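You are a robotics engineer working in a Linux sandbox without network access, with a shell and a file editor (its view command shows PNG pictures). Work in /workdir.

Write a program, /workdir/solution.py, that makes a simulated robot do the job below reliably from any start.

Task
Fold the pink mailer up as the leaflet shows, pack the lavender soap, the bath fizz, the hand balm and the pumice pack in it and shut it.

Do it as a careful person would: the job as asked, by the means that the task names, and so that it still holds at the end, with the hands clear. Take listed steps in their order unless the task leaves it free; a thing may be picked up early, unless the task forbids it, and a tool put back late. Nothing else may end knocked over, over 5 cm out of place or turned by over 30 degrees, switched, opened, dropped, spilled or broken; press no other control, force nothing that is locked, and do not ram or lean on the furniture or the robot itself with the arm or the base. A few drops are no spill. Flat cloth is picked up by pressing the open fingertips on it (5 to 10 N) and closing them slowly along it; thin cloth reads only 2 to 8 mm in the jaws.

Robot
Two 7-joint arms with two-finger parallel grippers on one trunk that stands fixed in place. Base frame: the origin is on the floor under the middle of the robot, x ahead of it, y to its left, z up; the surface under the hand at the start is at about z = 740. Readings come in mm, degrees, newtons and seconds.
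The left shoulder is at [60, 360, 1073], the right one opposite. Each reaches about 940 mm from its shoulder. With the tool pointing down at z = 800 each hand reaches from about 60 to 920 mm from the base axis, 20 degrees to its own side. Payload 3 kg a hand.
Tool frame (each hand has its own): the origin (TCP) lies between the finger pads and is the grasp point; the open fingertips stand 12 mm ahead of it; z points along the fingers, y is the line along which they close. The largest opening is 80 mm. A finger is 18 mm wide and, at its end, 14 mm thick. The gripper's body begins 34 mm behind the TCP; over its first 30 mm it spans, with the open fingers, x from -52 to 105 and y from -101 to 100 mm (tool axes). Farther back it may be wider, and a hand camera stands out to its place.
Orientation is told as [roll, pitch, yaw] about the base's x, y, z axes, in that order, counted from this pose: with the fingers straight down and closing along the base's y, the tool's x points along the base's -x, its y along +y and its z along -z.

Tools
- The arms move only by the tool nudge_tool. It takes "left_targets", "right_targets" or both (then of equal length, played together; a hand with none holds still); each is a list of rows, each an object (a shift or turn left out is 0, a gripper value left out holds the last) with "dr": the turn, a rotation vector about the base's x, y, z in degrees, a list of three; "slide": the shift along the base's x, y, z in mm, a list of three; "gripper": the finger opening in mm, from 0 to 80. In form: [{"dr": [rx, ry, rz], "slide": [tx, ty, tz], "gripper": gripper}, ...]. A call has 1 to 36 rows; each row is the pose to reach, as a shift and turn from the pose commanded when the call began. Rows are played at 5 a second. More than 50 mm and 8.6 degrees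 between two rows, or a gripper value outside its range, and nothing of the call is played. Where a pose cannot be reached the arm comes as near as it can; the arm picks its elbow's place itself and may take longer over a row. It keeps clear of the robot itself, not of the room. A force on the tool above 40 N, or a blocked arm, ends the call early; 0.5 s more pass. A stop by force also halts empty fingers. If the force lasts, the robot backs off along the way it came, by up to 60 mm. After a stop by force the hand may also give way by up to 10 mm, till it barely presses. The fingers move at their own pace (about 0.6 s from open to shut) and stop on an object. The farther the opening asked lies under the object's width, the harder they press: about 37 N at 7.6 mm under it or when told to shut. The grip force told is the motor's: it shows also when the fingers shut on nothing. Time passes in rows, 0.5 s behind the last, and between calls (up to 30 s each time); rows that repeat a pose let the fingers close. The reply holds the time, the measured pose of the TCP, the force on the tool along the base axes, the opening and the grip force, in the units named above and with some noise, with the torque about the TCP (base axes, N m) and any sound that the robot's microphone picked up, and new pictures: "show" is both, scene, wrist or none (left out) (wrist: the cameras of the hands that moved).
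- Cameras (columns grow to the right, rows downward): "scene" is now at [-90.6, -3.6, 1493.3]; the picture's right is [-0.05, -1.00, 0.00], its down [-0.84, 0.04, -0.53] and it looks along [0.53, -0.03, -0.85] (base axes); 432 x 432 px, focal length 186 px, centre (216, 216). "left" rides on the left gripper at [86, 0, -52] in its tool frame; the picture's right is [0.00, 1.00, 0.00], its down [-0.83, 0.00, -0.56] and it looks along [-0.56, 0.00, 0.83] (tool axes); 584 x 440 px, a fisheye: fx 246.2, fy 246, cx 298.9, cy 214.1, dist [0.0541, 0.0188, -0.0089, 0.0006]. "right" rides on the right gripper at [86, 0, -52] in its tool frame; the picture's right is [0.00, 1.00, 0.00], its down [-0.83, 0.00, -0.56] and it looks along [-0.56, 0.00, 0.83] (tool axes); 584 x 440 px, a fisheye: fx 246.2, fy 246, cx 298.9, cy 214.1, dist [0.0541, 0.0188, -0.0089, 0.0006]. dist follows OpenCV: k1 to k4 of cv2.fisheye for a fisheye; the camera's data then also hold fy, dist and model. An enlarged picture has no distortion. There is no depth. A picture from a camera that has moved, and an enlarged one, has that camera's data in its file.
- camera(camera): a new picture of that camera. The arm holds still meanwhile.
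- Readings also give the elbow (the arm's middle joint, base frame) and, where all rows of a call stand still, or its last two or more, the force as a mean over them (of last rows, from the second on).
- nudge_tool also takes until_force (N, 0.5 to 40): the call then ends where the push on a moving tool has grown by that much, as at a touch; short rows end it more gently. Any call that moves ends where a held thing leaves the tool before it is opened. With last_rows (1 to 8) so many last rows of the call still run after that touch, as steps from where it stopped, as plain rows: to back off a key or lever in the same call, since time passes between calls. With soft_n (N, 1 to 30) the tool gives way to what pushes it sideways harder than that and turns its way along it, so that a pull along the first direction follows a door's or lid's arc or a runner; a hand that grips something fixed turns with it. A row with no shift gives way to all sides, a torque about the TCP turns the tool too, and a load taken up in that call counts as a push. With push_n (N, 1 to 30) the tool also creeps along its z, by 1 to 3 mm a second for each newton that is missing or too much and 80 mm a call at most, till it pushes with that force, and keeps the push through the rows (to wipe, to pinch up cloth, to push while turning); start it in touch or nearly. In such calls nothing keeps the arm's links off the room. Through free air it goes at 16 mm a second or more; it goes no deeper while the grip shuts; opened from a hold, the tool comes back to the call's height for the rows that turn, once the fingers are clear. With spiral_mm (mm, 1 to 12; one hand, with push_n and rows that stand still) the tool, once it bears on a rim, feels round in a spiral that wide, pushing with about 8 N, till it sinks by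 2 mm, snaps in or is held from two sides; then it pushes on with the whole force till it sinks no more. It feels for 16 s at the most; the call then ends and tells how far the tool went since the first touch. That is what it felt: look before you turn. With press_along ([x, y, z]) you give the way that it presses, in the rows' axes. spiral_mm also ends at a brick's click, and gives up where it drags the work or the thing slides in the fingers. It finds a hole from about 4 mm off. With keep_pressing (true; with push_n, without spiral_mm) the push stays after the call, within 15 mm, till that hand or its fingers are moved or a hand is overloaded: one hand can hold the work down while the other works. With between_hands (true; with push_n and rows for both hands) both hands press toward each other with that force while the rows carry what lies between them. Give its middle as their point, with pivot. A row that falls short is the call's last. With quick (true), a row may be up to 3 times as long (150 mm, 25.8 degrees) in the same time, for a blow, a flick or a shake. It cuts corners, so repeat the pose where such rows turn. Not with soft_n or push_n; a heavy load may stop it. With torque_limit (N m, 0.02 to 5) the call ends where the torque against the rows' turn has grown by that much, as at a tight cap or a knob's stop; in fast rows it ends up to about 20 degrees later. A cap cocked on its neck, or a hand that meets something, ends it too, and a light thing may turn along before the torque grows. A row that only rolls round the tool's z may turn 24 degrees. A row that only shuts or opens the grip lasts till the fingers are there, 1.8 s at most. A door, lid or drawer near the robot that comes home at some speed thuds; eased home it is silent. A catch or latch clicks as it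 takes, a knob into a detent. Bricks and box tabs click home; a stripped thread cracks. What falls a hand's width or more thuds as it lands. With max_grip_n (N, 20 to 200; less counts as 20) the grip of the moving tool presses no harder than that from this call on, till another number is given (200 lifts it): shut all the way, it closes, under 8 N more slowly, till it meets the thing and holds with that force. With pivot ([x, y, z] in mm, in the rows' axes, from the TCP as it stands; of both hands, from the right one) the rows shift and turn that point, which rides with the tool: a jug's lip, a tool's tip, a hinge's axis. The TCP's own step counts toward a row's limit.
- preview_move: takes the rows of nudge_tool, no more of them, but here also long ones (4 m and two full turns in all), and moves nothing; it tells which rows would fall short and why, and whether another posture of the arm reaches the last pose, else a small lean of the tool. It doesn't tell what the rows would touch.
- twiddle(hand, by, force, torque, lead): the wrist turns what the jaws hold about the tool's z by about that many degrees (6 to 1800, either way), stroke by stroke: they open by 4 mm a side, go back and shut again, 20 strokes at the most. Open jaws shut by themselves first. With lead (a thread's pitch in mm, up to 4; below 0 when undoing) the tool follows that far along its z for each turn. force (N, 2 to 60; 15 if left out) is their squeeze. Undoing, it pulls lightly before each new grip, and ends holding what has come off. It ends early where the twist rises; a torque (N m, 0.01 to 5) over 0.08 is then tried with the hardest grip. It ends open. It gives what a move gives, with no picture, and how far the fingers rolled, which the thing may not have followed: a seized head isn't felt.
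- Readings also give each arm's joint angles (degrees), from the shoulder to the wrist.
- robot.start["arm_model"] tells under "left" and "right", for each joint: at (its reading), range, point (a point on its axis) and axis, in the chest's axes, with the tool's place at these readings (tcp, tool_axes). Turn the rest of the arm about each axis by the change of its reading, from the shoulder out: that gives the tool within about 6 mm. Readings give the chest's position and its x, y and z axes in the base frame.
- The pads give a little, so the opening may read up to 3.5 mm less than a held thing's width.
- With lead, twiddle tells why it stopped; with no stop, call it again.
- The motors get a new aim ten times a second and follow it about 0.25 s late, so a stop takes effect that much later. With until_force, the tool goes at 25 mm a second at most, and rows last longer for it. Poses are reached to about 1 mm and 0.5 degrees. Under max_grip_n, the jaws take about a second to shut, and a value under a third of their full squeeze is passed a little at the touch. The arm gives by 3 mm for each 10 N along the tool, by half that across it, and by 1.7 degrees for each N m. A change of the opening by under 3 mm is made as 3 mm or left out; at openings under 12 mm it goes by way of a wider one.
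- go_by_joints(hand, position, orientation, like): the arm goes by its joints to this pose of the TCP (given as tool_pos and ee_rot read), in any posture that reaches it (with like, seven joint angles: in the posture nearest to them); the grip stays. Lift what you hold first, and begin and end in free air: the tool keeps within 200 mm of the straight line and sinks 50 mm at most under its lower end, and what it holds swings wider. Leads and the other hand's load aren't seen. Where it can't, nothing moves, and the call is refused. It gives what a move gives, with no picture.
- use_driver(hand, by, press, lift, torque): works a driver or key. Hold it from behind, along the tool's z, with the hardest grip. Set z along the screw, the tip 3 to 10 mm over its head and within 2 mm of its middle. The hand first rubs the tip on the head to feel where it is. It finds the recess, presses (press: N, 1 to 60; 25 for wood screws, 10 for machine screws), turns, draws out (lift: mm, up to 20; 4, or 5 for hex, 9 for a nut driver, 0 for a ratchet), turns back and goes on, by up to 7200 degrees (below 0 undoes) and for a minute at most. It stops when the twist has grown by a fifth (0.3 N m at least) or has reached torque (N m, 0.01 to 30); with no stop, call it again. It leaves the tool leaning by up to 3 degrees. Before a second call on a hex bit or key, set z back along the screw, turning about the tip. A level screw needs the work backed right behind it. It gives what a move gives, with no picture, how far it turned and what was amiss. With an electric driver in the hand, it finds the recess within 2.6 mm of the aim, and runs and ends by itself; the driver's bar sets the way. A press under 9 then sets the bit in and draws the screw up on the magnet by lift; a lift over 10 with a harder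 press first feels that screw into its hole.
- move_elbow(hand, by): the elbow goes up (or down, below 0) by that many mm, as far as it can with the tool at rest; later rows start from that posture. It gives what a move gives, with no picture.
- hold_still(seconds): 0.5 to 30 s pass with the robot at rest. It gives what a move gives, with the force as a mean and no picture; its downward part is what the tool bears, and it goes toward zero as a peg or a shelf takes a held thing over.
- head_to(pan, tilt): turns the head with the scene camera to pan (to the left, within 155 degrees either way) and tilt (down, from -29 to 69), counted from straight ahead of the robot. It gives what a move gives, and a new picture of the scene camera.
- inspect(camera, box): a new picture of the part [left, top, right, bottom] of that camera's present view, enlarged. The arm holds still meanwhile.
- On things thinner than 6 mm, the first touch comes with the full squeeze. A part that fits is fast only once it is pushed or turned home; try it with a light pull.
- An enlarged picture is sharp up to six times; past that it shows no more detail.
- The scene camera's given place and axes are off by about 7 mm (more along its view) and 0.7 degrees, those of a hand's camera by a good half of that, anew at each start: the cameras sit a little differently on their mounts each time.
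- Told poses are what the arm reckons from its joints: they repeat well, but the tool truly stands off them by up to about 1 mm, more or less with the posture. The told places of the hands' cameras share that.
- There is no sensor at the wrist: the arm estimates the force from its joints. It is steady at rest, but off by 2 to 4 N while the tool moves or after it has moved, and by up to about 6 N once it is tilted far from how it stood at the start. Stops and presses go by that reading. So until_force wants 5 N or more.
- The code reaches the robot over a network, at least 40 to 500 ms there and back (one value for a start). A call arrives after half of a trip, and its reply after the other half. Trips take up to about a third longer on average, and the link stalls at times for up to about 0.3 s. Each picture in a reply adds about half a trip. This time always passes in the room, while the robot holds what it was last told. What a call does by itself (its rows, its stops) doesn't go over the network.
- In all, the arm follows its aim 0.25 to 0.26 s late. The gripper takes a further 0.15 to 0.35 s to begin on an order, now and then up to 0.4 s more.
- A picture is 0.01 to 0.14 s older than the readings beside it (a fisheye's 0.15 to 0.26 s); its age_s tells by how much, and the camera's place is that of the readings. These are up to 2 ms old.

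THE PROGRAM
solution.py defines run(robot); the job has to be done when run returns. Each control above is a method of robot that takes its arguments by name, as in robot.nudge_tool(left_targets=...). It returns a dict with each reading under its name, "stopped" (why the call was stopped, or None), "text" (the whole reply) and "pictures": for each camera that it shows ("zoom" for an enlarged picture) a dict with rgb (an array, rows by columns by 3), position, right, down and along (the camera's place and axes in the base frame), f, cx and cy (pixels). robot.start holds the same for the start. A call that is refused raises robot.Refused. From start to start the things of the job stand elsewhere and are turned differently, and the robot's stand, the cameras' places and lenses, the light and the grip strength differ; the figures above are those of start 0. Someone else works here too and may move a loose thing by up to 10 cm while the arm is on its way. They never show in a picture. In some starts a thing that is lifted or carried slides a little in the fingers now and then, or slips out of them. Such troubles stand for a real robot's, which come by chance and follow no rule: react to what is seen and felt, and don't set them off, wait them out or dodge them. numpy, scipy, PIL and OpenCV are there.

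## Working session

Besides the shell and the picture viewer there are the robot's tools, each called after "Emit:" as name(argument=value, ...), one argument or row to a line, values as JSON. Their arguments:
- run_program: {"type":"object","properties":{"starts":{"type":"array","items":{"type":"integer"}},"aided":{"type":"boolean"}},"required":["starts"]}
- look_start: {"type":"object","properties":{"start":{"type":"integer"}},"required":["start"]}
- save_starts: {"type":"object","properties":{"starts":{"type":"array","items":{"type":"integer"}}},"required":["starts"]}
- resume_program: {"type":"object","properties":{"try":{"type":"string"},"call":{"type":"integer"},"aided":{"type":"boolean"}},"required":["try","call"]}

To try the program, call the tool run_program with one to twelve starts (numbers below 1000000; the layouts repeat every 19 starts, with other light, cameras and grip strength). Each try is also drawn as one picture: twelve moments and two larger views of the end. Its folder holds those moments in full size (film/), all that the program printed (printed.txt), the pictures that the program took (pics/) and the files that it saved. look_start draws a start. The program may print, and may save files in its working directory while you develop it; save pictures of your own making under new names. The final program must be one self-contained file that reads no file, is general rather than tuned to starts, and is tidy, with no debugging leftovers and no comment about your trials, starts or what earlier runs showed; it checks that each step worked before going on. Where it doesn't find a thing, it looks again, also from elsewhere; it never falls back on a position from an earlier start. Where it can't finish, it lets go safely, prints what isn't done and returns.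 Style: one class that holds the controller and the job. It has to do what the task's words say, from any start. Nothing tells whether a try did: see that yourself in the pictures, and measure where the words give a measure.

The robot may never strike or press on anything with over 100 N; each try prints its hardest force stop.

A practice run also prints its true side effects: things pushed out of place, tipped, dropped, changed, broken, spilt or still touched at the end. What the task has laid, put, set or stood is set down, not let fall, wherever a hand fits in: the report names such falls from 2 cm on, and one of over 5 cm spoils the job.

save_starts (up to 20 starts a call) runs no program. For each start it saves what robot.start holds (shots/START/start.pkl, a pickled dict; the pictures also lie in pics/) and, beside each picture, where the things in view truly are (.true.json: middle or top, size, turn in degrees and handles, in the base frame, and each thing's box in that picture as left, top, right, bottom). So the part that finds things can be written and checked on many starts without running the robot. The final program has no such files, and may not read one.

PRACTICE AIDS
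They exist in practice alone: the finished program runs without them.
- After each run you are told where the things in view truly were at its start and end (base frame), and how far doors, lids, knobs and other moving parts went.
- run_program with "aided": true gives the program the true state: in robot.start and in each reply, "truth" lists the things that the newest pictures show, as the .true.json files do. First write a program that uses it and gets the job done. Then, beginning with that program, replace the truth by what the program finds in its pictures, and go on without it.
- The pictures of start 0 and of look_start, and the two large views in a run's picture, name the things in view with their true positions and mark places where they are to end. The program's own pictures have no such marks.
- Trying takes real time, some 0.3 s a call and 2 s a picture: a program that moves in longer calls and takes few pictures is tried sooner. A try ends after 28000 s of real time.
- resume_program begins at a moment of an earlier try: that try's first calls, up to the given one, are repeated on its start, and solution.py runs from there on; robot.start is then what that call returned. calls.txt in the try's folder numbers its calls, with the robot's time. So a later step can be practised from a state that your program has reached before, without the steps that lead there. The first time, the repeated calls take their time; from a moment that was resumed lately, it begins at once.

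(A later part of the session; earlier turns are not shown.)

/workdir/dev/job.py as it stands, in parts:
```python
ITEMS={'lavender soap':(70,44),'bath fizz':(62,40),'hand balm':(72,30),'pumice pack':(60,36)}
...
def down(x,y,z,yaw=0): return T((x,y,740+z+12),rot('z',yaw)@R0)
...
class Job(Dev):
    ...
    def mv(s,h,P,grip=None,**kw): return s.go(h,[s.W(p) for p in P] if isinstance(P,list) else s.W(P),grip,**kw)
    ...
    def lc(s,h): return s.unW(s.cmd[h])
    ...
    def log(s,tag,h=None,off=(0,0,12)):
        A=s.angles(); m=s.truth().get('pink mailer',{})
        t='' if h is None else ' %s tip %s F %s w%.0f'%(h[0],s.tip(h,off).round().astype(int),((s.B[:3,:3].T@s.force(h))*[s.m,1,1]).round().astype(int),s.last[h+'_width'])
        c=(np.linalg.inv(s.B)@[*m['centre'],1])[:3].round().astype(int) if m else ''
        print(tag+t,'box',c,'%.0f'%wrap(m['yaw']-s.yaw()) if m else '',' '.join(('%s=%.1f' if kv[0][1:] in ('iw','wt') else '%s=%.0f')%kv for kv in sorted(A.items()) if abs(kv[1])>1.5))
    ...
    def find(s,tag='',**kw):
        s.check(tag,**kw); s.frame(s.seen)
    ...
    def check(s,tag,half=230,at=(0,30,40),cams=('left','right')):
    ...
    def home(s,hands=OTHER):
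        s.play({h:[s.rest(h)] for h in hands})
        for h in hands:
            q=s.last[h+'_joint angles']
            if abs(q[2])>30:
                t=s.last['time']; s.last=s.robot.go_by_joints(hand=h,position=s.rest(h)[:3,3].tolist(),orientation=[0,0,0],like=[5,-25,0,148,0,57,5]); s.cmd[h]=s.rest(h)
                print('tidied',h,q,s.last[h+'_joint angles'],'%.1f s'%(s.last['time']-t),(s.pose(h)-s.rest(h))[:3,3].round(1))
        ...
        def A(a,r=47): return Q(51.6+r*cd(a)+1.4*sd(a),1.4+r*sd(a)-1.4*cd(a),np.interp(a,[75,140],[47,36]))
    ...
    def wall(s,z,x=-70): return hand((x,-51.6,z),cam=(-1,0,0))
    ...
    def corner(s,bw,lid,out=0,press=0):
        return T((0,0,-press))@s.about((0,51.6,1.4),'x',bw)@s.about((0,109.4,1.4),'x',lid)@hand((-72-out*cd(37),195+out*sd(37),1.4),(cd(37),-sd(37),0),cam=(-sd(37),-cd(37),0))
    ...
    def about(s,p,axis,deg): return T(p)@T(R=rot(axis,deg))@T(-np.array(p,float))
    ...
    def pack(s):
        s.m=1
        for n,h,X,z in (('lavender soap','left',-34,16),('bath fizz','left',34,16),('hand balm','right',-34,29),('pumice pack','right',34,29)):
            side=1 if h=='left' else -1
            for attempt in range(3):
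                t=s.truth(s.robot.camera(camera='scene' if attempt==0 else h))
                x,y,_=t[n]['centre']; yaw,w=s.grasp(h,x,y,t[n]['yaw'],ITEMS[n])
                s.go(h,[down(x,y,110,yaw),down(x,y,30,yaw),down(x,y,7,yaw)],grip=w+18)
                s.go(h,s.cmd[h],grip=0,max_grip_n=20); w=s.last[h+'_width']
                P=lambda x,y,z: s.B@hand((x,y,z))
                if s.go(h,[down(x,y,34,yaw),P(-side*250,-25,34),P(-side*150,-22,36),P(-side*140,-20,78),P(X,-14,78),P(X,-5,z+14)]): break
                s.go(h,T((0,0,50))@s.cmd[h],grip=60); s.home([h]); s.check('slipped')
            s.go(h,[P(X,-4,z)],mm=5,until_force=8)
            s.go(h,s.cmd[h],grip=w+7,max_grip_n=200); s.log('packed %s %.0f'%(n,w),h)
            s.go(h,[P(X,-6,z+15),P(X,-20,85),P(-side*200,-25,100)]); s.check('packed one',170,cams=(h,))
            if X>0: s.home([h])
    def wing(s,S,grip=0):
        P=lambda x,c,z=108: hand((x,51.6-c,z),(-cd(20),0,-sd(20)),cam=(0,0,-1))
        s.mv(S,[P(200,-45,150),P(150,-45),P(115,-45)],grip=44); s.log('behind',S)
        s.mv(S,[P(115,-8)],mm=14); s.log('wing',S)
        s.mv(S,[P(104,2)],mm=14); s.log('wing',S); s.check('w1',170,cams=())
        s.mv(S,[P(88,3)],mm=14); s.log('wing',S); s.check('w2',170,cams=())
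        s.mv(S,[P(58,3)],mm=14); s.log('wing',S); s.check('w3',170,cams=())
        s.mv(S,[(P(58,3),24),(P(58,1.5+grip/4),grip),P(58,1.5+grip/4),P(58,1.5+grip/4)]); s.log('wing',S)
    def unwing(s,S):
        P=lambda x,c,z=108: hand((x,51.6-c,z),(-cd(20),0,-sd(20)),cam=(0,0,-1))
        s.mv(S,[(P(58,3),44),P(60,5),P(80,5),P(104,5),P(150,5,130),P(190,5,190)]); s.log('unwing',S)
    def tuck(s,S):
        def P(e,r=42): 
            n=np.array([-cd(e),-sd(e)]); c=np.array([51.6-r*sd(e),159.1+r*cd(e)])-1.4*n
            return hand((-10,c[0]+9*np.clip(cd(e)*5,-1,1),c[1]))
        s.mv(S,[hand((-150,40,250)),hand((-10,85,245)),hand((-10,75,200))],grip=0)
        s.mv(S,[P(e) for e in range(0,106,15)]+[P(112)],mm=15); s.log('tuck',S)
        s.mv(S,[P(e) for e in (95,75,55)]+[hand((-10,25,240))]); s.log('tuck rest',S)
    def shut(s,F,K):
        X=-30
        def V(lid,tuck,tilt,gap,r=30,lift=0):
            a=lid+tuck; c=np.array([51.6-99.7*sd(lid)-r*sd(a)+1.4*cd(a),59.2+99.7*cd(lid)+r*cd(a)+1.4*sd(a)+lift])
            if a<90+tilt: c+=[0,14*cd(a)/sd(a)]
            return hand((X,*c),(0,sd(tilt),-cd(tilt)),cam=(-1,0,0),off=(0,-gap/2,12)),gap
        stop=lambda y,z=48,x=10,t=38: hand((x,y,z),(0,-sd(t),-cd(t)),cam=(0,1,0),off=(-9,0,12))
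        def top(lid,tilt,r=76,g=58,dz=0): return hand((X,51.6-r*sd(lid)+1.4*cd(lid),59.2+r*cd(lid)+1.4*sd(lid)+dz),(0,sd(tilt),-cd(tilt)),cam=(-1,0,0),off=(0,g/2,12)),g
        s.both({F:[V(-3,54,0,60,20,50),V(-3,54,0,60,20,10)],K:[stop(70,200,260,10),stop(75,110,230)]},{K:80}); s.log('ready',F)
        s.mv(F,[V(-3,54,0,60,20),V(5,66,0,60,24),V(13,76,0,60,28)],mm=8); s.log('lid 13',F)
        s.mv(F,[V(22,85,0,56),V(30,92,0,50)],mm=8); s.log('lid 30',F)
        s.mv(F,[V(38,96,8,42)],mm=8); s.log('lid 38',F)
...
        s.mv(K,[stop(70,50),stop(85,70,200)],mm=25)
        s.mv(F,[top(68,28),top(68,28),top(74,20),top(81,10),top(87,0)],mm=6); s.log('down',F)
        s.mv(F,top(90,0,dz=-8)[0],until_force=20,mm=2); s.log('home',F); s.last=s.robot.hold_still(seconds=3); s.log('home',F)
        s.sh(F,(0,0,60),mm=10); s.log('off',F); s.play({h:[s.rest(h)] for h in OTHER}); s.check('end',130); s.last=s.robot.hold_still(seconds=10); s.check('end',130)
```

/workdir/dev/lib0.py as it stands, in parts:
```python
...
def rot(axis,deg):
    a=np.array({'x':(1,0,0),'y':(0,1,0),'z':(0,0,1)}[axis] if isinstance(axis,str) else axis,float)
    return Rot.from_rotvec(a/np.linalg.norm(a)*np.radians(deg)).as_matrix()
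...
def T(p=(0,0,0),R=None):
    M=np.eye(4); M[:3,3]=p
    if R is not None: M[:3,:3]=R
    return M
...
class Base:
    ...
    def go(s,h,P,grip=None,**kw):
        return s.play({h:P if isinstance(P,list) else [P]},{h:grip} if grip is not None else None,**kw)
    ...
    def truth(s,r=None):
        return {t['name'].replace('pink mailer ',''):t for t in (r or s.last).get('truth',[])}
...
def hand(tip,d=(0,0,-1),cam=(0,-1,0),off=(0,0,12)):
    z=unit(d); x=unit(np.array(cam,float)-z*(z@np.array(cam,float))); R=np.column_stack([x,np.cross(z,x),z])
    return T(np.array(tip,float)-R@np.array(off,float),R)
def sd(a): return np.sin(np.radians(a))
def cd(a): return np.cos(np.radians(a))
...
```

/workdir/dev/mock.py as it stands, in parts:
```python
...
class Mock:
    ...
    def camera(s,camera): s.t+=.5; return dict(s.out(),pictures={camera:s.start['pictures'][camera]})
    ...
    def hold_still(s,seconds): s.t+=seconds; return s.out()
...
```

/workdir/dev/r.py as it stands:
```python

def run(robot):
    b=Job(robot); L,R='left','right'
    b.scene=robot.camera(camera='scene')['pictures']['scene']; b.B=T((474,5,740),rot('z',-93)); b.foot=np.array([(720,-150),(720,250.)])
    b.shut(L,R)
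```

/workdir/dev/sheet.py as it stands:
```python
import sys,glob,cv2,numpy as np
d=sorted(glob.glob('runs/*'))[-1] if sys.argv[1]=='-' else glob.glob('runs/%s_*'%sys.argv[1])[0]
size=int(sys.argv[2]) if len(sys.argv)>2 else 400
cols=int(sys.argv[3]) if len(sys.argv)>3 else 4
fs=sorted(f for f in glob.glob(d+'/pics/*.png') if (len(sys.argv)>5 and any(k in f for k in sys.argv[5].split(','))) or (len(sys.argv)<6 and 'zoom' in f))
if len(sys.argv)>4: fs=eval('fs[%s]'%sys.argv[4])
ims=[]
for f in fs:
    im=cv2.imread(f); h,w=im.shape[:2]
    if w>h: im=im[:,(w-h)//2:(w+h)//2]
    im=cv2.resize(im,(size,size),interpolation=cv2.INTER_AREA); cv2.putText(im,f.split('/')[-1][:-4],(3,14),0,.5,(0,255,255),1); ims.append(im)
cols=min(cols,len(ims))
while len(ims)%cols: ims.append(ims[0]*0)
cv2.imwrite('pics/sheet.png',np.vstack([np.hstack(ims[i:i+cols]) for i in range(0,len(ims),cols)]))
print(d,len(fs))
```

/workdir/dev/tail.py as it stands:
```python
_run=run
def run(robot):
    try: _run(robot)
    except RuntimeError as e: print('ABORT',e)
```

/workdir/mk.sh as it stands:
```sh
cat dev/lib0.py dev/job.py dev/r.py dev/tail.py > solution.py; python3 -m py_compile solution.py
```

Emit:
resume_program(
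  try="057_start11",
  call=221,
  aided=true,
)

```text
start 11: the program ran to its end; ended at 533 s after 33 calls; force stops 0; side effects: none; picture: runs/058_start11/film.png
truly, at the start (base frame, mm): pink mailer middle [482.0, -4.0, 741.0], turned -88.0 degrees; lavender soap middle [384.0, 219.0, 749.0], turned 143.0 degrees; pink mailer inside top [486.0, -4.0, 743.0], turned -88.0 degrees; bath fizz middle [403.0, 371.0, 749.0], turned -88.0 degrees; hand balm middle [430.0, -338.0, 749.0], turned -157.0 degrees; pumice pack middle [571.0, -418.0, 749.0], turned -167.0 degrees; pink mailer right inner wall middle [488.0, -195.0, 741.0], turned to -0.0 degrees (shut 90.0, open 0.0); pink mailer right wall top middle [487.0, -164.0, 741.0], turned to -0.0 degrees (shut 90.0, open 0.0); pink mailer right outer wall middle [486.0, -132.0, 741.0], turned to -0.0 degrees (shut 90.0, open 0.0); pink mailer left inner wall middle [476.0, 187.0, 741.0], turned to -0.0 degrees (shut 90.0, open 0.0); pink mailer left wall top middle [477.0, 156.0, 741.0], turned to -0.0 degrees (shut 90.0, open 0.0); pink mailer right back ear middle [565.0, -119.0, 741.0], turned to 0.0 degrees (shut 90.0, open 0.0); pink mailer right front ear middle [407.0, -124.0, 741.0], turned to -0.0 degrees (shut 90.0, open 0.0); pink mailer left back ear middle [558.0, 116.0, 741.0], turned to 0.0 degrees (shut 90.0, open 0.0); pink mailer left outer wall middle [478.0, 123.0, 741.0], turned to -0.0 degrees (shut 90.0, open 0.0); pink mailer left lid wing middle [639.0, 109.0, 741.0], turned to 0.0 degrees (shut 90.0, open 0.0)
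truly, at the end (base frame, mm): pink mailer middle [474.0, 5.0, 741.0], turned -93.0 degrees; lavender soap middle [464.0, 39.0, 752.0], turned 178.0 degrees; pink mailer inside top [478.0, 5.0, 743.0], turned -93.0 degrees; bath fizz middle [461.0, -28.0, 752.0], turned -3.0 degrees; hand balm middle [464.0, 39.0, 770.0], turned 178.0 degrees; pumice pack middle [460.0, -27.0, 770.0], turned 177.0 degrees; pink mailer left lid wing middle [475.0, 89.0, 813.0], turned to 98.4 degrees (shut 90.0, open 0.0); pink mailer left wall top middle [478.0, 100.0, 799.0], turned to 90.5 degrees (shut 90.0, open 0.0); pink mailer right wall top middle [469.0, -90.0, 800.0], turned to 90.1 degrees (shut 90.0, open 0.0); pink mailer right lid wing middle [468.0, -77.0, 813.0], turned to 103.3 degrees (shut 90.0, open 0.0); pink mailer left outer wall middle [478.0, 104.0, 771.0], turned to 89.5 degrees (shut 90.0, open 0.0); pink mailer left inner wall middle [478.0, 97.0, 771.0], turned to 88.8 degrees (shut 90.0, open 0.0); pink mailer right outer wall middle [469.0, -93.0, 771.0], turned to 89.5 degrees (shut 90.0, open 0.0); pink mailer right inner wall middle [469.0, -86.0, 771.0], turned to 89.2 degrees (shut 90.0, open 0.0); pink mailer tuck flap middle [419.0, 8.0, 855.0], turned to 46.4 degrees (shut 90.0, open 0.0); pink mailer lid middle [484.0, 5.0, 829.0], turned to 52.1 degrees (shut 90.0, open 0.0)
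truly, parts that move: pink mailer right inner wall turns from 90 (shut) to 0 (open) degrees: -0 at the start, -0 to 89.2 on the way, 89.2 at the end; pink mailer right wall top turns from 90 (shut) to 0 (open) degrees: -0 at the start, -0 to 90.1 on the way, 90.1 at the end; pink mailer right outer wall turns from 90 (shut) to 0 (open) degrees: -0 at the start, -0 to 89.5 on the way, 89.5 at the end; pink mailer left inner wall turns from 90 (shut) to 0 (open) degrees: -0 at the start, -0 to 88.8 on the way, 88.8 at the end; pink mailer left wall top turns from 90 (shut) to 0 (open) degrees: -0 at the start, -0 to 90.6 on the way, 90.5 at the end; pink mailer right back ear turns from 90 (shut) to 0 (open) degrees: 0 at the start, 0 to 0 on the way, 0 at the end; pink mailer right front ear turns from 90 (shut) to 0 (open) degrees: -0 at the start, -0 to 89.5 on the way, 89.5 at the end; pink mailer left back ear turns from 90 (shut) to 0 (open) degrees: 0 at the start, 0 to 0 on the way, 0 at the end
ready l tip [-30  72 194] F [ 1  1 -1] w60 box [0 0 1] 0 bw=90 lid=-3 llw=98 low=90 lwt=90.5 rfe=89 riw=89.2 rlw=104 row=90 rwt=90.1 tf=55
lid 13 l tip [-30  31 159] F [ 1 -1  3] w60 box [0 0 2] 0 bw=91 fw=90 lid=13 llw=98 low=90 lwt=90.5 riw=89.2 rlw=103 row=90 rwt=90.1 tf=73
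lid 30 l tip [-30   0 133] F [ 0 -2  5] w50 box [0 0 1] 0 bw=91 fw=90 lid=31 llw=98 low=90 lwt=90.5 riw=89.2 rlw=103 row=90 rwt=90.1 tf=88
lid 38 l tip [-30 -12 122] F [2 1 5] w42 box [0 4 1] -1 bw=91 fw=90 lid=40 llw=98 low=90 lwt=90.5 rfe=89 riw=89.2 rlw=103 rwt=90.1 tf=88
# lid38 t=484 [478.0, 5.0, 741.0] -94.0 0 bw=91 fw=90 lid=41 liw=89 llw=98 low=90 lwt=90 rlw=103 rwt=90 tf=87
stop r tip [10 62 43] F [-1  4  0] w80 box [0 3 1] -1 bw=91 fw=90 lid=40 llw=98 lwt=90.5 riw=89.2 rlw=103 row=90 rwt=90.1 tf=88
tuck 109 l tip [-30 -19 100] F [-1 -3  5] w40 box [0 3 1] -1 bw=91 fw=90 lid=52 liw=88.8 llw=98 lwt=90.5 riw=89.2 rlw=103 rwt=90.1 tf=101
# tuck109 t=493 [477.0, 5.0, 741.0] -94.0 0 bw=91 fw=90 lfe=89 lid=52 llw=98 low=90 lwt=90 riw=89 rlw=103 rwt=90 tf=101
in l tip [-29 -25  85] F [ 2  5 19] w43 box [1 3 2] 0 bw=91 fw=90 lfe=89 lid=59 llw=98 low=90 lwt=90.5 riw=89.2 rlw=103 tf=103
# in t=497 [477.0, 4.0, 742.0] -93.0 0 bw=91 fw=90 lfe=89 lid=59 liw=89 llw=98 low=90 lwt=90 riw=89 rlw=103 tf=103
down l tip [-30 -54  67] F [1 2 4] w58 box [0 0 1] 0 bw=91 fw=90 lfe=89 lid=85 liw=88.8 llw=98 low=90 lwt=90.5 rfe=89 rlw=103 tf=54
# down t=504 [474.0, 5.0, 741.0] -93.0 0 bw=91 fw=90 lfe=89 lid=85 liw=89 llw=98 low=90 lwt=90 riw=89 rlw=103 rwt=90 tf=53
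home l tip [-30 -53  64] F [ 2 -1  5] w58 box [0 0 1] 0 bw=91 fw=91 lfe=90 lid=86 liw=88.8 llw=98 low=90 lwt=90.5 riw=89.2 rlw=103 rwt=90.1 tf=45
home l tip [-30 -53  64] F [1 0 6] w58 box [0 0 1] 0 bw=91 fw=91 lfe=90 lid=86 liw=88.8 llw=98 low=90 lwt=90.5 riw=89.2 rlw=103 rwt=90.1 tf=45
off l tip [-30 -53 123] F [1 1 0] w58 box [0 0 1] 0 bw=91 fw=91 lfe=90 lid=52 liw=88.8 llw=98 low=90 lwt=90.5 rlw=103 row=90 rwt=90.1 tf=46
# end t=519 [474.0, 5.0, 741.0] -93.0 0 lfe=90 liw=89 llw=98 low=90 lwt=90 rfe=90 riw=89 rlw=103 row=90 rwt=90 tf=46
# end t=532 [474.0, 5.0, 741.0] -93.0 0 lid=52 liw=89 llw=98 low=90 lwt=90 riw=89 rlw=103 row=90 rwt=90 tf=46
```

```bash
cd /workdir; cat runs/058_start11/printed.txt; python3 dev/sheet.py - 400 3
```

```text
ready l tip [-30  72 194] F [ 1  1 -1] w60 box [0 0 1] 0 bw=90 lid=-3 llw=98 low=90 lwt=90.5 rfe=89 riw=89.2 rlw=104 row=90 rwt=90.1 tf=55
lid 13 l tip [-30  31 159] F [ 1 -1  3] w60 box [0 0 2] 0 bw=91 fw=90 lid=13 llw=98 low=90 lwt=90.5 riw=89.2 rlw=103 row=90 rwt=90.1 tf=73
lid 30 l tip [-30   0 133] F [ 0 -2  5] w50 box [0 0 1] 0 bw=91 fw=90 lid=31 llw=98 low=90 lwt=90.5 riw=89.2 rlw=103 row=90 rwt=90.1 tf=88
lid 38 l tip [-30 -12 122] F [2 1 5] w42 box [0 4 1] -1 bw=91 fw=90 lid=40 llw=98 low=90 lwt=90.5 rfe=89 riw=89.2 rlw=103 rwt=90.1 tf=88
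# lid38 t=484 [478.0, 5.0, 741.0] -94.0 0 bw=91 fw=90 lid=41 liw=89 llw=98 low=90 lwt=90 rlw=103 rwt=90 tf=87
stop r tip [10 62 43] F [-1  4  0] w80 box [0 3 1] -1 bw=91 fw=90 lid=40 llw=98 lwt=90.5 riw=89.2 rlw=103 row=90 rwt=90.1 tf=88
tuck 109 l tip [-30 -19 100] F [-1 -3  5] w40 box [0 3 1] -1 bw=91 fw=90 lid=52 liw=88.8 llw=98 lwt=90.5 riw=89.2 rlw=103 rwt=90.1 tf=101
# tuck109 t=493 [477.0, 5.0, 741.0] -94.0 0 bw=91 fw=90 lfe=89 lid=52 llw=98 low=90 lwt=90 riw=89 rlw=103 rwt=90 tf=101
in l tip [-29 -25  85] F [ 2  5 19] w43 box [1 3 2] 0 bw=91 fw=90 lfe=89 lid=59 llw=98 low=90 lwt=90.5 riw=89.2 rlw=103 tf=103
# in t=497 [477.0, 4.0, 742.0] -93.0 0 bw=91 fw=90 lfe=89 lid=59 liw=89 llw=98 low=90 lwt=90 riw=89 rlw=103 tf=103
down l tip [-30 -54  67] F [1 2 4] w58 box [0 0 1] 0 bw=91 fw=90 lfe=89 lid=85 liw=88.8 llw=98 low=90 lwt=90.5 rfe=89 rlw=103 tf=54
# down t=504 [474.0, 5.0, 741.0] -93.0 0 bw=91 fw=90 lfe=89 lid=85 liw=89 llw=98 low=90 lwt=90 riw=89 rlw=103 rwt=90 tf=53
home l tip [-30 -53  64] F [ 2 -1  5] w58 box [0 0 1] 0 bw=91 fw=91 lfe=90 lid=86 liw=88.8 llw=98 low=90 lwt=90.5 riw=89.2 rlw=103 rwt=90.1 tf=45
home l tip [-30 -53  64] F [1 0 6] w58 box [0 0 1] 0 bw=91 fw=91 lfe=90 lid=86 liw=88.8 llw=98 low=90 lwt=90.5 riw=89.2 rlw=103 rwt=90.1 tf=45
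off l tip [-30 -53 123] F [1 1 0] w58 box [0 0 1] 0 bw=91 fw=91 lfe=90 lid=52 liw=88.8 llw=98 low=90 lwt=90.5 rlw=103 row=90 rwt=90.1 tf=46
# end t=519 [474.0, 5.0, 741.0] -93.0 0 lfe=90 liw=89 llw=98 low=90 lwt=90 rfe=90 riw=89 rlw=103 row=90 rwt=90 tf=46
# end t=532 [474.0, 5.0, 741.0] -93.0 0 lid=52 liw=89 llw=98 low=90 lwt=90 riw=89 rlw=103 row=90 rwt=90 tf=46
runs/058_start11 6
```

View /workdir/pics/sheet.png

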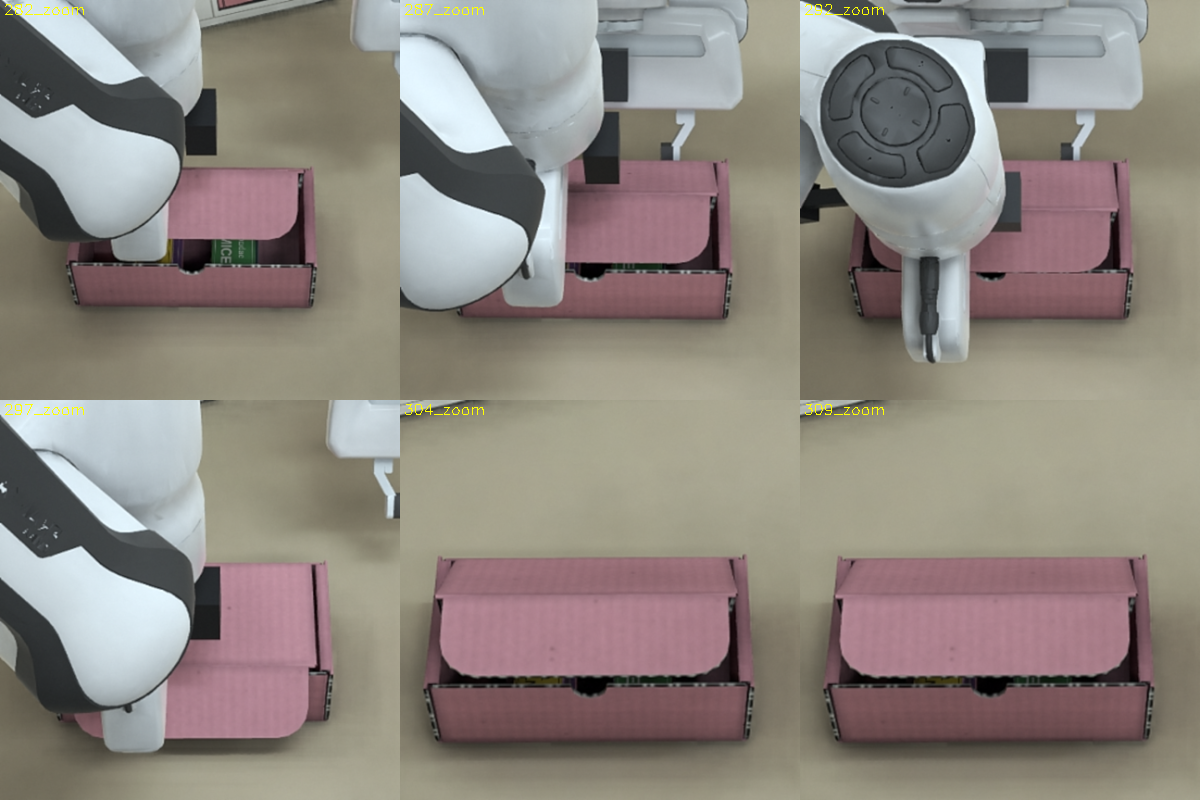

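```bash
cd /workdir; python3 - <<'E'
s=open('dev/job.py').read()
s=s.replace("""s.mv(K,[stop(75,52,150),stop(70,50),stop(54)],mm=25); s.log('stop',K)
        s.mv(F,[V(45,104,10,40),V(51,109,12,41)],mm=5); s.log('tuck 109',F); s.check('tuck109',150)
        s.mv(F,[V(59,109,20,41),V(67,106,28,40)],mm=5); s.log('in',F); s.check('in',150)""","""s.mv(K,[stop(75,52,150),stop(70,50),stop(58),stop(51)],mm=25); s.log('stop',K)
        s.mv(F,[V(45,104,10,40),V(51,115,12,38,32)],mm=5); s.log('tuck 115',F); s.log('',K)
        s.mv(F,[V(58,115,19,38,32),V(62,113,23,38,32)],mm=5); s.log('in',F)
        s.mv(F,[V(68,107,29,40,29)],mm=5); s.log('in',F); s.check('in',150,cams=())""")
s=s.replace("s.log('lid 38',F); s.check('lid38',170)","s.log('lid 38',F)").replace("s.log('down',F); s.check('down',150)","s.log('down',F)")
open('dev/job.py','w').write(s)
E
sh mk.sh; python3 dev/mock.py -90 400; rm -f c*.pkl
```

```text
mock ok: 23 calls, 52 s
```

Emit:
resume_program(
  try="057_start11",
  call=221,
  aided=true,
)

```text
start 11: the program ran to its end; ended at 528 s after 23 calls; force stops 1, the hardest at 42 N; side effects: none; picture: runs/059_start11/film.png
truly, at the start (base frame, mm): pink mailer middle [482.0, -4.0, 741.0], turned -88.0 degrees; lavender soap middle [384.0, 219.0, 749.0], turned 143.0 degrees; pink mailer inside top [486.0, -4.0, 743.0], turned -88.0 degrees; bath fizz middle [403.0, 371.0, 749.0], turned -88.0 degrees; hand balm middle [430.0, -338.0, 749.0], turned -157.0 degrees; pumice pack middle [571.0, -418.0, 749.0], turned -167.0 degrees; pink mailer right inner wall middle [488.0, -195.0, 741.0], turned to -0.0 degrees (shut 90.0, open 0.0); pink mailer right wall top middle [487.0, -164.0, 741.0], turned to -0.0 degrees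 (shut 90.0, open 0.0); pink mailer right outer wall middle [486.0, -132.0, 741.0], turned to -0.0 degrees (shut 90.0, open 0.0); pink mailer left inner wall middle [476.0, 187.0, 741.0], turned to -0.0 degrees (shut 90.0, open 0.0); pink mailer left wall top middle [477.0, 156.0, 741.0], turned to -0.0 degrees (shut 90.0, open 0.0); pink mailer right back ear middle [565.0, -119.0, 741.0], turned to 0.0 degrees (shut 90.0, open 0.0); pink mailer right front ear middle [407.0, -124.0, 741.0], turned to -0.0 degrees (shut 90.0, open 0.0); pink mailer left back ear middle [558.0, 116.0, 741.0], turned to 0.0 degrees (shut 90.0, open 0.0); pink mailer left outer wall middle [478.0, 123.0, 741.0], turned to -0.0 degrees (shut 90.0, open 0.0); pink mailer left lid wing middle [639.0, 109.0, 741.0], turned to 0.0 degrees (shut 90.0, open 0.0)
truly, at the end (base frame, mm): pink mailer middle [474.0, 7.0, 741.0], turned -93.0 degrees; lavender soap middle [464.0, 41.0, 752.0], turned 178.0 degrees; bath fizz middle [461.0, -26.0, 752.0], turned -3.0 degrees; hand balm middle [464.0, 41.0, 770.0], turned 178.0 degrees; pumice pack middle [460.0, -26.0, 770.0], turned 177.0 degrees; pink mailer left wall top middle [478.0, 102.0, 799.0], turned to 90.5 degrees (shut 90.0, open 0.0); pink mailer right wall top middle [470.0, -88.0, 800.0], turned to 90.0 degrees (shut 90.0, open 0.0); pink mailer left lid wing middle [476.0, 91.0, 794.0], turned to 98.4 degrees (shut 90.0, open 0.0); pink mailer left front ear middle [449.0, 103.0, 770.0], turned to 89.4 degrees (shut 90.0, open 0.0); pink mailer left outer wall middle [478.0, 105.0, 771.0], turned to 89.5 degrees (shut 90.0, open 0.0); pink mailer right lid wing middle [468.0, -75.0, 794.0], turned to 103.2 degrees (shut 90.0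, open 0.0); pink mailer left inner wall middle [478.0, 98.0, 771.0], turned to 88.8 degrees (shut 90.0, open 0.0); pink mailer right outer wall middle [469.0, -92.0, 771.0], turned to 89.5 degrees (shut 90.0, open 0.0); pink mailer right front ear middle [440.0, -87.0, 770.0], turned to 89.4 degrees (shut 90.0, open 0.0); pink mailer right inner wall middle [470.0, -85.0, 771.0], turned to 89.2 degrees (shut 90.0, open 0.0); pink mailer lid middle [478.0, 7.0, 814.0], turned to 73.4 degrees (shut 90.0, open 0.0)
truly, parts that move: pink mailer right inner wall turns from 90 (shut) to 0 (open) degrees: -0 at the start, -0 to 89.2 on the way, 89.2 at the end; pink mailer right wall top turns from 90 (shut) to 0 (open) degrees: -0 at the start, -0 to 90.1 on the way, 90 at the end; pink mailer right outer wall turns from 90 (shut) to 0 (open) degrees: -0 at the start, -0 to 89.5 on the way, 89.5 at the end; pink mailer left inner wall turns from 90 (shut) to 0 (open) degrees: -0 at the start, -0 to 88.8 on the way, 88.8 at the end; pink mailer left wall top turns from 90 (shut) to 0 (open) degrees: -0 at the start, -0 to 90.5 on the way, 90.5 at the end; pink mailer right back ear turns from 90 (shut) to 0 (open) degrees: 0 at the start, 0 to 0 on the way, 0 at the end; pink mailer right front ear turns from 90 (shut) to 0 (open) degrees: -0 at the start, -0 to 89.4 on the way, 89.4 at the end; pink mailer left back ear turns from 90 (shut) to 0 (open) degrees: 0 at the start, 0 to 0 on the way, 0 at the end
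ready l tip [-30  72 194] F [2 1 0] w60 box [0 0 1] 0 bw=90 lid=-3 liw=88.8 llw=98 lwt=90.5 riw=89.2 rlw=104 row=90 rwt=90.1 tf=55
lid 13 l tip [-30  31 159] F [1 0 4] w60 box [0 0 1] 0 bw=91 fw=90 lid=13 liw=88.8 llw=98 low=90 lwt=90.5 rlw=103 rwt=90.1 tf=73
lid 30 l tip [-30   0 133] F [ 1 -1  5] w50 box [0 0 1] 0 bw=91 fw=90 lid=31 liw=88.8 llw=98 low=90 lwt=90.5 rlw=103 rwt=90.1 tf=88
lid 38 l tip [-30 -12 123] F [1 0 6] w42 box [0 3 1] -1 bw=91 fw=90 lid=40 liw=88.8 llw=98 low=90 lwt=90.5 rlw=103 rwt=90.1 tf=88
stop r tip [10 59 43] F [1 3 2] w80 box [-1  1  1] 0 bw=91 fw=90 lid=38 llw=98 lwt=90.5 riw=89.2 rlw=103 row=90 rwt=90.1 tf=93
tuck 115 l tip [-29 -18  96] F [-1 -5  6] w40 box [-1  1  1] 0 bw=91 fw=90 lid=52 liw=88.8 llw=98 low=90 lwt=90.5 riw=89.2 rlw=103 tf=111
 r tip [10 59 43] F [1 4 1] w80 box [-1  1  1] 0 bw=91 fw=90 lid=52 liw=88.8 llw=98 low=90 lwt=90.5 riw=89.2 rlw=103 tf=111
in l tip [-30 -25  82] F [ 1 -5  2] w39 box [-1  1  1] 0 bw=91 fw=90 lid=63 liw=88.8 llw=98 low=90 lwt=90.5 riw=89.2 rlw=103 tf=111
in l tip [-29 -29  79] F [ 3 -1  4] w39 box [-1  0  1] 0 bw=91 fw=90 lid=66 liw=88.8 llw=98 low=90 lwt=90.5 riw=89.2 rlw=103 tf=106
# in t=495 [474.0, 6.0, 741.0] -93.0 0 bw=91 fw=90 lid=66 liw=89 llw=98 low=90 lwt=90 riw=89 rlw=103 tf=106
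down l tip [-29 -48  82] F [-6  1 37] w58 box [-1  1  1] 0 bw=89 fw=87 lid=73 liw=88.8 llw=98 low=90 lwt=90.5 rlw=103 rwt=90.1 tf=99
  note: stopped in row 3 (left hand): the force on the tool passed its limit at 42 N (the readings are from after the stop); the commanded pose is now the measured one
home l tip [-29 -47  81] F [0 0 1] w58 box [-2  0  1] 0 bw=90 fw=88 lid=74 liw=88.8 llw=98 low=90 lwt=90.5 rlw=103 rwt=90.1 tf=100
home l tip [-29 -47  81] F [-1  0  2] w58 box [-2  0  1] 0 bw=90 fw=88 lid=74 liw=88.8 llw=98 low=90 lwt=90.5 rlw=103 rwt=90.0 tf=100
off l tip [-29 -48 141] F [1 0 1] w58 box [-2  0  1] 0 fw=88 lid=73 liw=88.8 llw=98 low=90 lwt=90.5 riw=89.2 row=90 rwt=90.0 tf=100
# end t=514 [474.0, 7.0, 741.0] -93.0 0 lfe=89 liw=89 llw=98 low=90 lwt=90 rfe=89 riw=89 rlw=103 row=90 rwt=90
# end t=526 [474.0, 7.0, 741.0] -93.0 0 lfe=89 liw=89 llw=98 low=90 lwt=90 rfe=89 riw=89 rlw=103 row=90 rwt=90
```

```bash
cd /workdir; python3 dev/sheet.py - 400 3
```

```text
runs/059_start11 3
```

View /workdir/pics/sheet.png

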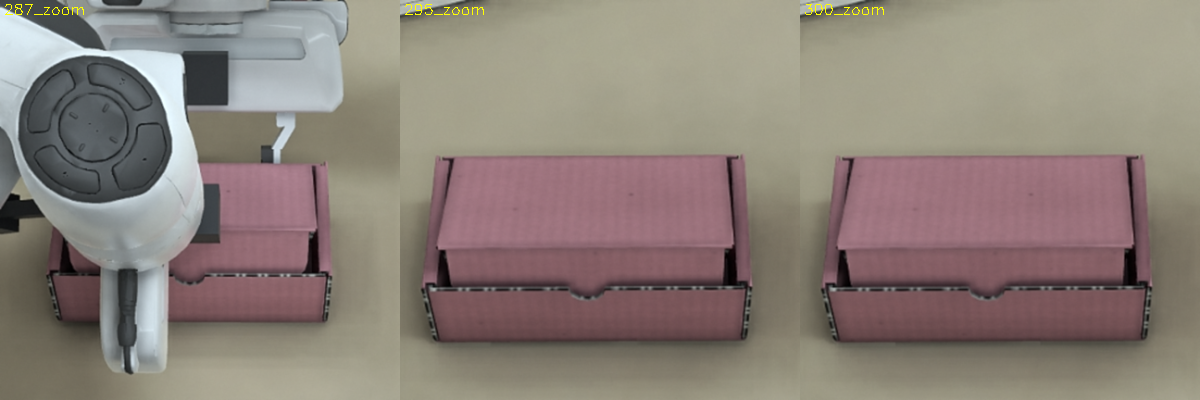

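```bash
cd /workdir; python3 - <<'E'
s=open('dev/job.py').read()
s=s.replace("""                s.go(h,[down(x,y,110,yaw),down(x,y,30,yaw),down(x,y,7,yaw)],grip=w+18)
""","""                x,y=x-12*cd(yaw),y-12*sd(yaw)
                s.go(h,[down(x,y,110,yaw),down(x,y,30,yaw),down(x,y,7,yaw)],grip=w+18)
""")
s=s.replace("""P(-side*200,-25,100)]); s.check('packed one',170,cams=(h,))""","""P(-side*200,-25,100)])""")
i=s.index("    def wing(s,S,grip=0):"); j=s.index("    def unwing(s,S):")
s=s[:i]+'''    def wing(s,S,grip=0):
        P=lambda x,c,z=108: hand((x,51.6-c,z),(-cd(20),0,-sd(20)),cam=(0,0,-1))
        s.mv(S,[P(200,-56,150),P(150,-56),P(115,-56)],grip=44); s.log('behind',S)
        s.mv(S,[P(115,-8),P(104,2),P(88,3),P(58,3)],mm=14); s.log('wing',S)
        Q=s.about((86.9,51.6,0),'z',4)@P(58,0)
        s.mv(S,[(P(58,3),24),(Q,grip),Q,Q]); s.log('wing',S)
'''+s[j:]
s=s.replace("top(81,10),top(87,0)],mm=6)","top(81,10),top(87,0)],mm=6,until_force=25)")
open('dev/job.py','w').write(s)
open('dev/r.py','w').write('''
def run(robot):
    b=Job(robot); L,R='left','right'
    b.scene=robot.camera(camera='scene')['pictures']['scene']; b.B=T((471,0,740),rot('z',-90)); b.foot=np.array([(720,-150),(720,250.)])
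    b.home(); b.find('tray',half=170,cams=())
    b.pack(); b.find('packed',half=170,cams=()); lid=b.A.get('lid',-3); print({n:b.truth(b.seen).get(n,{}).get('centre') for n in ITEMS})
    b.mv(L,[b.wall(200,-150),b.corner(89,lid,70),b.corner(89,lid,15),b.corner(89,lid)],grip=56); b.mv(L,b.lc(L),grip=0); b.mv(L,b.corner(90,0)); b.log('lid',L)
    b.wing(R)
    b.mv(L,b.lc(L),grip=56); b.mv(L,[b.corner(90,0,70),b.wall(200,-190)]); b.log('left off',R)
    b.m=-1; b.wing(L,8); b.last=robot.hold_still(seconds=2); b.unwing(L); b.m=1
    b.tuck(L); b.unwing(R); b.home(); b.find('flaps',half=170,at=(0,30,100)); print({n:b.truth(b.seen).get(n,{}).get('centre') for n in ITEMS})
    b.shut(L,R)
''')
E
sh mk.sh; python3 dev/mock.py -90 400; rm -f c*.pkl
```

```text
mock ok: 77 calls, 158 s
```

Emit:
resume_program(
  try="054_start11",
  call=144,
  aided=true,
)

```text
start 11: the program ran to its end; ended at 542 s after 99 calls; force stops 0; side effects: none; picture: runs/060_start11/film.png
truly, at the start (base frame, mm): pink mailer middle [482.0, -4.0, 741.0], turned -88.0 degrees; lavender soap middle [384.0, 219.0, 749.0], turned 143.0 degrees; pink mailer inside top [486.0, -4.0, 743.0], turned -88.0 degrees; bath fizz middle [403.0, 371.0, 749.0], turned -88.0 degrees; hand balm middle [430.0, -338.0, 749.0], turned -157.0 degrees; pumice pack middle [571.0, -418.0, 749.0], turned -167.0 degrees; pink mailer right inner wall middle [488.0, -195.0, 741.0], turned to -0.0 degrees (shut 90.0, open 0.0); pink mailer right wall top middle [487.0, -164.0, 741.0], turned to -0.0 degrees (shut 90.0, open 0.0); pink mailer right outer wall middle [486.0, -132.0, 741.0], turned to -0.0 degrees (shut 90.0, open 0.0); pink mailer left inner wall middle [476.0, 187.0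, 741.0], turned to -0.0 degrees (shut 90.0, open 0.0); pink mailer left wall top middle [477.0, 156.0, 741.0], turned to -0.0 degrees (shut 90.0, open 0.0); pink mailer right back ear middle [565.0, -119.0, 741.0], turned to 0.0 degrees (shut 90.0, open 0.0); pink mailer right front ear middle [407.0, -124.0, 741.0], turned to -0.0 degrees (shut 90.0, open 0.0); pink mailer left back ear middle [558.0, 116.0, 741.0], turned to 0.0 degrees (shut 90.0, open 0.0); pink mailer left outer wall middle [478.0, 123.0, 741.0], turned to -0.0 degrees (shut 90.0, open 0.0); pink mailer left lid wing middle [639.0, 109.0, 741.0], turned to 0.0 degrees (shut 90.0, open 0.0)
truly, at the end (base frame, mm): pink mailer middle [466.0, 3.0, 741.0], turned -91.0 degrees; pink mailer left wall top middle [467.0, 99.0, 799.0], turned to 90.5 degrees (shut 90.0, open 0.0); pink mailer right wall top middle [465.0, -92.0, 800.0], turned to 90.1 degrees (shut 90.0, open 0.0); pink mailer left outer wall middle [467.0, 102.0, 771.0], turned to 89.5 degrees (shut 90.0, open 0.0); pink mailer left inner wall middle [467.0, 95.0, 771.0], turned to 88.8 degrees (shut 90.0, open 0.0); pink mailer right outer wall middle [465.0, -95.0, 771.0], turned to 89.5 degrees (shut 90.0, open 0.0); pink mailer left lid wing middle [468.0, 87.0, 776.0], turned to 98.6 degrees (shut 90.0, open 0.0); pink mailer right front ear middle [436.0, -92.0, 769.0], turned to 89.4 degrees (shut 90.0, open 0.0); pink mailer right inner wall middle [465.0, -88.0, 771.0], turned to 89.2 degrees (shut 90.0, open 0.0); pink mailer right lid wing middle [466.0, -79.0, 777.0], turned to 103.3 degrees (shut 90.0, open 0.0); pink mailer lid middle [466.0, 3.0, 797.0], turned to 91.5 degrees (shut 90.0, open 0.0); pink mailer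 front wall middle [414.0, 4.0, 770.0], turned to 89.2 degrees (shut 90.0, open 0.0); pink mailer tuck flap middle [417.0, 4.0, 769.0], turned to 88.0 degrees (shut 90.0, open 0.0); pink mailer back wall middle [517.0, 3.0, 771.0], turned to 91.2 degrees (shut 90.0, open 0.0)
truly, parts that move: pink mailer right inner wall turns from 90 (shut) to 0 (open) degrees: -0 at the start, -0 to 89.2 on the way, 89.2 at the end; pink mailer right wall top turns from 90 (shut) to 0 (open) degrees: -0 at the start, -0 to 90.2 on the way, 90.1 at the end; pink mailer right outer wall turns from 90 (shut) to 0 (open) degrees: -0 at the start, -0 to 89.5 on the way, 89.5 at the end; pink mailer left inner wall turns from 90 (shut) to 0 (open) degrees: -0 at the start, -0 to 88.8 on the way, 88.8 at the end; pink mailer left wall top turns from 90 (shut) to 0 (open) degrees: -0 at the start, -0 to 90.7 on the way, 90.5 at the end; pink mailer right back ear turns from 90 (shut) to 0 (open) degrees: 0 at the start, 0 to 0 on the way, 0 at the end; pink mailer right front ear turns from 90 (shut) to 0 (open) degrees: -0 at the start, -0 to 89.4 on the way, 89.4 at the end; pink mailer left back ear turns from 90 (shut) to 0 (open) degrees: 0 at the start, 0 to 89.4 on the way, 89.4 at the end
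99 lwt=90.5 riw=89.2 rlw=172 row=90 rwt=90.1 tf=56
unwing r tip [190  47 190] F [-1 -1 -1] w44 box [-2  2  1] -2 bw=91 fw=90 lid=-3 llw=99 lwt=90.5 riw=89.2 rlw=104 row=90 rwt=90.1 tf=56
# flaps t=482 [471.0, 3.0, 741.0] -92.0 0 lid=-3 liw=89 llw=99 low=90 lwt=90 riw=89 rlw=104 row=90 rwt=90 tf=56
{'lavender soap': [476.0, 37.0, 752.0], 'bath fizz': [474.0, -31.0, 752.0], 'hand balm': [476.0, 37.0, 770.0], 'pumice pack': [474.0, -31.0, 770.0]}
ready l tip [-30  72 194] F [2 0 1] w60 box [0 0 1] -0 bw=91 lid=-3 liw=88.8 llw=99 lwt=90.5 riw=89.2 rlw=104 row=90 rwt=90.1 tf=56
lid 13 l tip [-30  31 159] F [1 1 3] w60 box [ 0 -1  1] -0 bw=91 fw=90 lid=14 liw=88.8 llw=99 low=90 lwt=90.5 rlw=103 rwt=90.1 tf=72
lid 30 l tip [-30   0 132] F [-1 -1  6] w50 box [ 0 -1  1] -0 bw=91 fw=90 lid=32 liw=88.8 llw=99 low=90 lwt=90.5 rlw=103 rwt=90.1 tf=88
lid 38 l tip [-30 -12 122] F [0 0 6] w42 box [0 2 1] -0 bw=91 fw=90 lid=40 liw=88.8 llw=99 low=90 lwt=90.5 rlw=103 rwt=90.1 tf=89
stop r tip [10 60 43] F [1 4 0] w80 box [-1  1  1] -0 bw=91 fw=90 lid=38 llw=99 lwt=90.5 riw=89.2 rlw=103 row=90 rwt=90.1 tf=94
tuck 115 l tip [-30 -18  96] F [ 0 -4  5] w40 box [-1  0  1] -0 bw=91 fw=90 lid=53 liw=88.8 llw=99 low=90 lwt=90.5 riw=89.2 rlw=103 tf=113
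 r tip [10 59 43] F [1 4 0] w80 box [-1  0  1] -0 bw=91 fw=90 lid=53 liw=88.8 llw=99 low=90 lwt=90.5 riw=89.2 rlw=103 tf=113
in l tip [-30 -24  83] F [ 2 -2  4] w39 box [-1  0  1] -0 bw=91 fw=90 lid=62 liw=88.8 llw=99 low=90 lwt=90.5 riw=89.2 rlw=103 tf=113
in l tip [-30 -27  78] F [-1  1  4] w41 box [-1 -2  1] -0 bw=91 fw=89 lid=64 liw=88.8 llw=99 low=90 lwt=90.5 riw=89.2 rlw=103 tf=111
# in t=508 [469.0, 4.0, 741.0] -92.0 0 bw=91 fw=89 lid=64 liw=89 llw=99 low=90 lwt=90 riw=89 rlw=103 tf=111
down l tip [-29 -53  65] F [ 1 -1  5] w58 box [ 0 -5  1] 1 bw=91 fw=89 lid=85 liw=88.8 llw=99 low=90 lwt=90.5 rfe=89 rlw=103 tf=94
home l tip [-29 -53  58] F [-2 -3 14] w58 box [ 0 -5  1] 1 bw=91 fw=89 lid=92 liw=88.8 llw=99 low=90 lwt=90.5 rfe=89 rlw=103 tf=88
home l tip [-29 -53  58] F [-2 -3 13] w58 box [ 0 -5  1] 1 bw=91 fw=89 lid=92 liw=88.8 llw=99 low=90 lwt=90.5 rfe=89 rlw=103 tf=88
off l tip [-30 -53 113] F [0 0 2] w58 box [ 0 -5  1] 1 bw=91 fw=89 lid=92 liw=88.8 llw=99 low=90 lwt=90.5 row=90 rwt=90.1 tf=88
# end t=528 [466.0, 3.0, 741.0] -91.0 0 fw=89 lid=92 liw=89 llw=99 low=90 lwt=90 rfe=89 riw=89 rlw=103 row=90 rwt=90
# end t=540 [466.0, 3.0, 741.0] -91.0 0 fw=89 lid=92 liw=89 llw=99 low=90 lwt=90 rfe=89 riw=89 rlw=103 row=90 rwt=90
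```

```bash
cd /workdir; head -30 runs/060_start11/printed.txt | cut -c1-170; python3 dev/sheet.py - 400 3
```

```text
tidied left [-117.7, 48.2, 126.2, 150.6, -40.1, 68.6, 37.0] [4.7, -29.0, 0.1, 153.7, -0.3, 55.1, 4.8] 4.9 s [-0.5 -0.5  0.3]
tidied right [-121.0, 45.2, 128.8, 151.0, -37.0, 66.4, 34.4] [4.5, -28.7, 0.1, 153.5, 0.2, 55.3, 4.2] 5.0 s [-0.4 -0.3 -0.3]
# tray t=336 [469.0, 1.0, 741.0] -90.0 0 lfe=89 liw=89 low=90 lwt=91 rfe=89 riw=89 row=90 rwt=90
  note: stopped in row 5 (left hand): the held thing left the tool; the commanded pose is now the measured one
# slipped t=346 [469.0, 1.0, 741.0] -90.0 0 lbe=89 lfe=89 lid=-3 liw=89 low=90 lwt=91 rfe=89 riw=89 row=90 rwt=90
packed lavender soap 44 l tip [-34  -4  16] F [ 1 -1  2] w50 box [0 0 1] 0 bw=90 fw=89 lid=-3 liw=88.6 low=90 lwt=90.7 riw=89.1 row=90 rwt=90.2
packed bath fizz 39 l tip [34 -3 16] F [1 1 2] w46 box [0 0 1] 0 bw=90 fw=89 lid=-3 liw=88.6 low=90 lwt=90.7 riw=89.1 row=90 rwt=90.2
tidied left [42.5, -35.5, -36.8, 152.5, -23.8, 59.5, 23.7] [4.7, -28.7, 0.1, 153.3, -0.1, 55.5, 4.7] 2.1 s [ 0.  -0.2  0.4]
  note: stopped in row 5 (right hand): the held thing left the tool; the commanded pose is now the measured one
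# slipped t=393 [469.0, 1.0, 741.0] -90.0 0 lid=-3 liw=89 low=90 lwt=91 riw=89 row=90 rwt=90
packed hand balm 29 r tip [-34  -5  29] F [0 1 0] w36 box [0 0 1] 0 bw=90 fw=89 lid=-3 liw=88.6 low=90 lwt=90.7 riw=89.1 row=90 rwt=90.2
packed pumice pack 35 r tip [34 -4 29] F [1 1 5] w42 box [0 0 1] 0 bw=90 fw=89 lid=-3 liw=88.6 low=90 lwt=90.7 riw=89.1 row=90 rwt=90.2
tidied right [40.2, -34.6, -34.6, 152.5, -22.2, 58.9, 22.4] [4.7, -28.7, -0.1, 153.4, -0.1, 55.3, 4.5] 2.1 s [ 0.5 -0.4 -0.3]
# packed t=429 [469.0, 1.0, 741.0] -90.0 0 lid=-3 liw=89 low=90 lwt=91 riw=89 row=90 rwt=90
{'lavender soap': [478.0, 35.0, 752.0], 'bath fizz': [478.0, -33.0, 752.0], 'hand balm': [477.0, 35.0, 770.0], 'pumice pack': [477.0, -33.0, 770.0]}
lid l tip [-71  52 144] F [1 1 2] w3 box [1 1 2] 0 bw=90 fw=89 liw=88.6 low=90 lwt=90.7 rwt=90.2
behind r tip [116 107 108] F [-1 -1  0] w45 box [1 1 2] 0 liw=88.6 low=90 lwt=90.6 riw=89.1 row=90 rwt=90.2
wing r tip [ 58  48 108] F [0 0 0] w45 box [0 1 2] 0 bw=90 liw=88.7 lwt=90.6 riw=89.2 rlw=142 row=90 rwt=90.1
wing r tip [ 59  50 108] F [-2  1  1] w6 box [1 1 2] 0 bw=90 liw=88.7 lwt=90.6 riw=89.2 rlw=172 row=90 rwt=90.1
left off r tip [ 58  50 108] F [-2  0 -1] w6 box [1 1 1] 0 bw=90 fw=90 lwt=90.6 riw=89.2 rlw=172 row=90 rwt=90.1
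behind l tip [115 108 108] F [-1  0  2] w44 box [0 1 1] 0 bw=91 low=90 lwt=90.6 riw=89.2 rlw=172 row=90 rwt=90.1
wing l tip [ 57  48 108] F [0 0 2] w44 box [1 1 2] 1 liw=88.7 llw=144 low=90 lwt=90.6 riw=89.2 rlw=172 row=90 rwt=90.1
wing l tip [ 58  50 108] F [-2  1  1] w8 box [0 1 1] 0 liw=88.7 llw=172 low=90 lwt=90.5 riw=89.2 rlw=172 row=90 rwt=90.1
unwing l tip [190  47 190] F [-1  1  1] w44 box [0 1 2] 0 bw=91 fw=90 llw=99 lwt=90.5 riw=89.2 rlw=172 row=90 rwt=90.1
tuck l tip [-10   4 148] F [1 1 6] w0 box [ 1 -1  1] 3 bw=91 fw=90 llw=99 lwt=90.5 riw=89.2 rlw=172 row=90 rwt=90.1 tf=110
tuck rest l tip [-10  25 240] F [ 1 -1  1] w0 box [0 1 2] 1 bw=91 fw=90 llw=99 lwt=90.5 riw=89.2 rlw=172 row=90 rwt=90.1 tf=56
unwing r tip [190  47 190] F [-1 -1 -1] w44 box [-2  2  1] -2 bw=91 fw=90 lid=-3 llw=99 lwt=90.5 riw=89.2 rlw=104 row=90 rwt=90.1 tf=56
# flaps t=482 [471.0, 3.0, 741.0] -92.0 0 lid=-3 liw=89 llw=99 low=90 lwt=90 riw=89 rlw=104 row=90 rwt=90 tf=56
{'lavender soap': [476.0, 37.0, 752.0], 'bath fizz': [474.0, -31.0, 752.0], 'hand balm': [476.0, 37.0, 770.0], 'pumice pack': [474.0, -31.0, 770.0]}
ready l tip [-30  72 194] F [2 0 1] w60 box [0 0 1] -0 bw=91 lid=-3 liw=88.8 llw=99 lwt=90.5 riw=89.2 rlw=104 row=90 rwt=90.1 tf=56
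runs/060_start11 8
```

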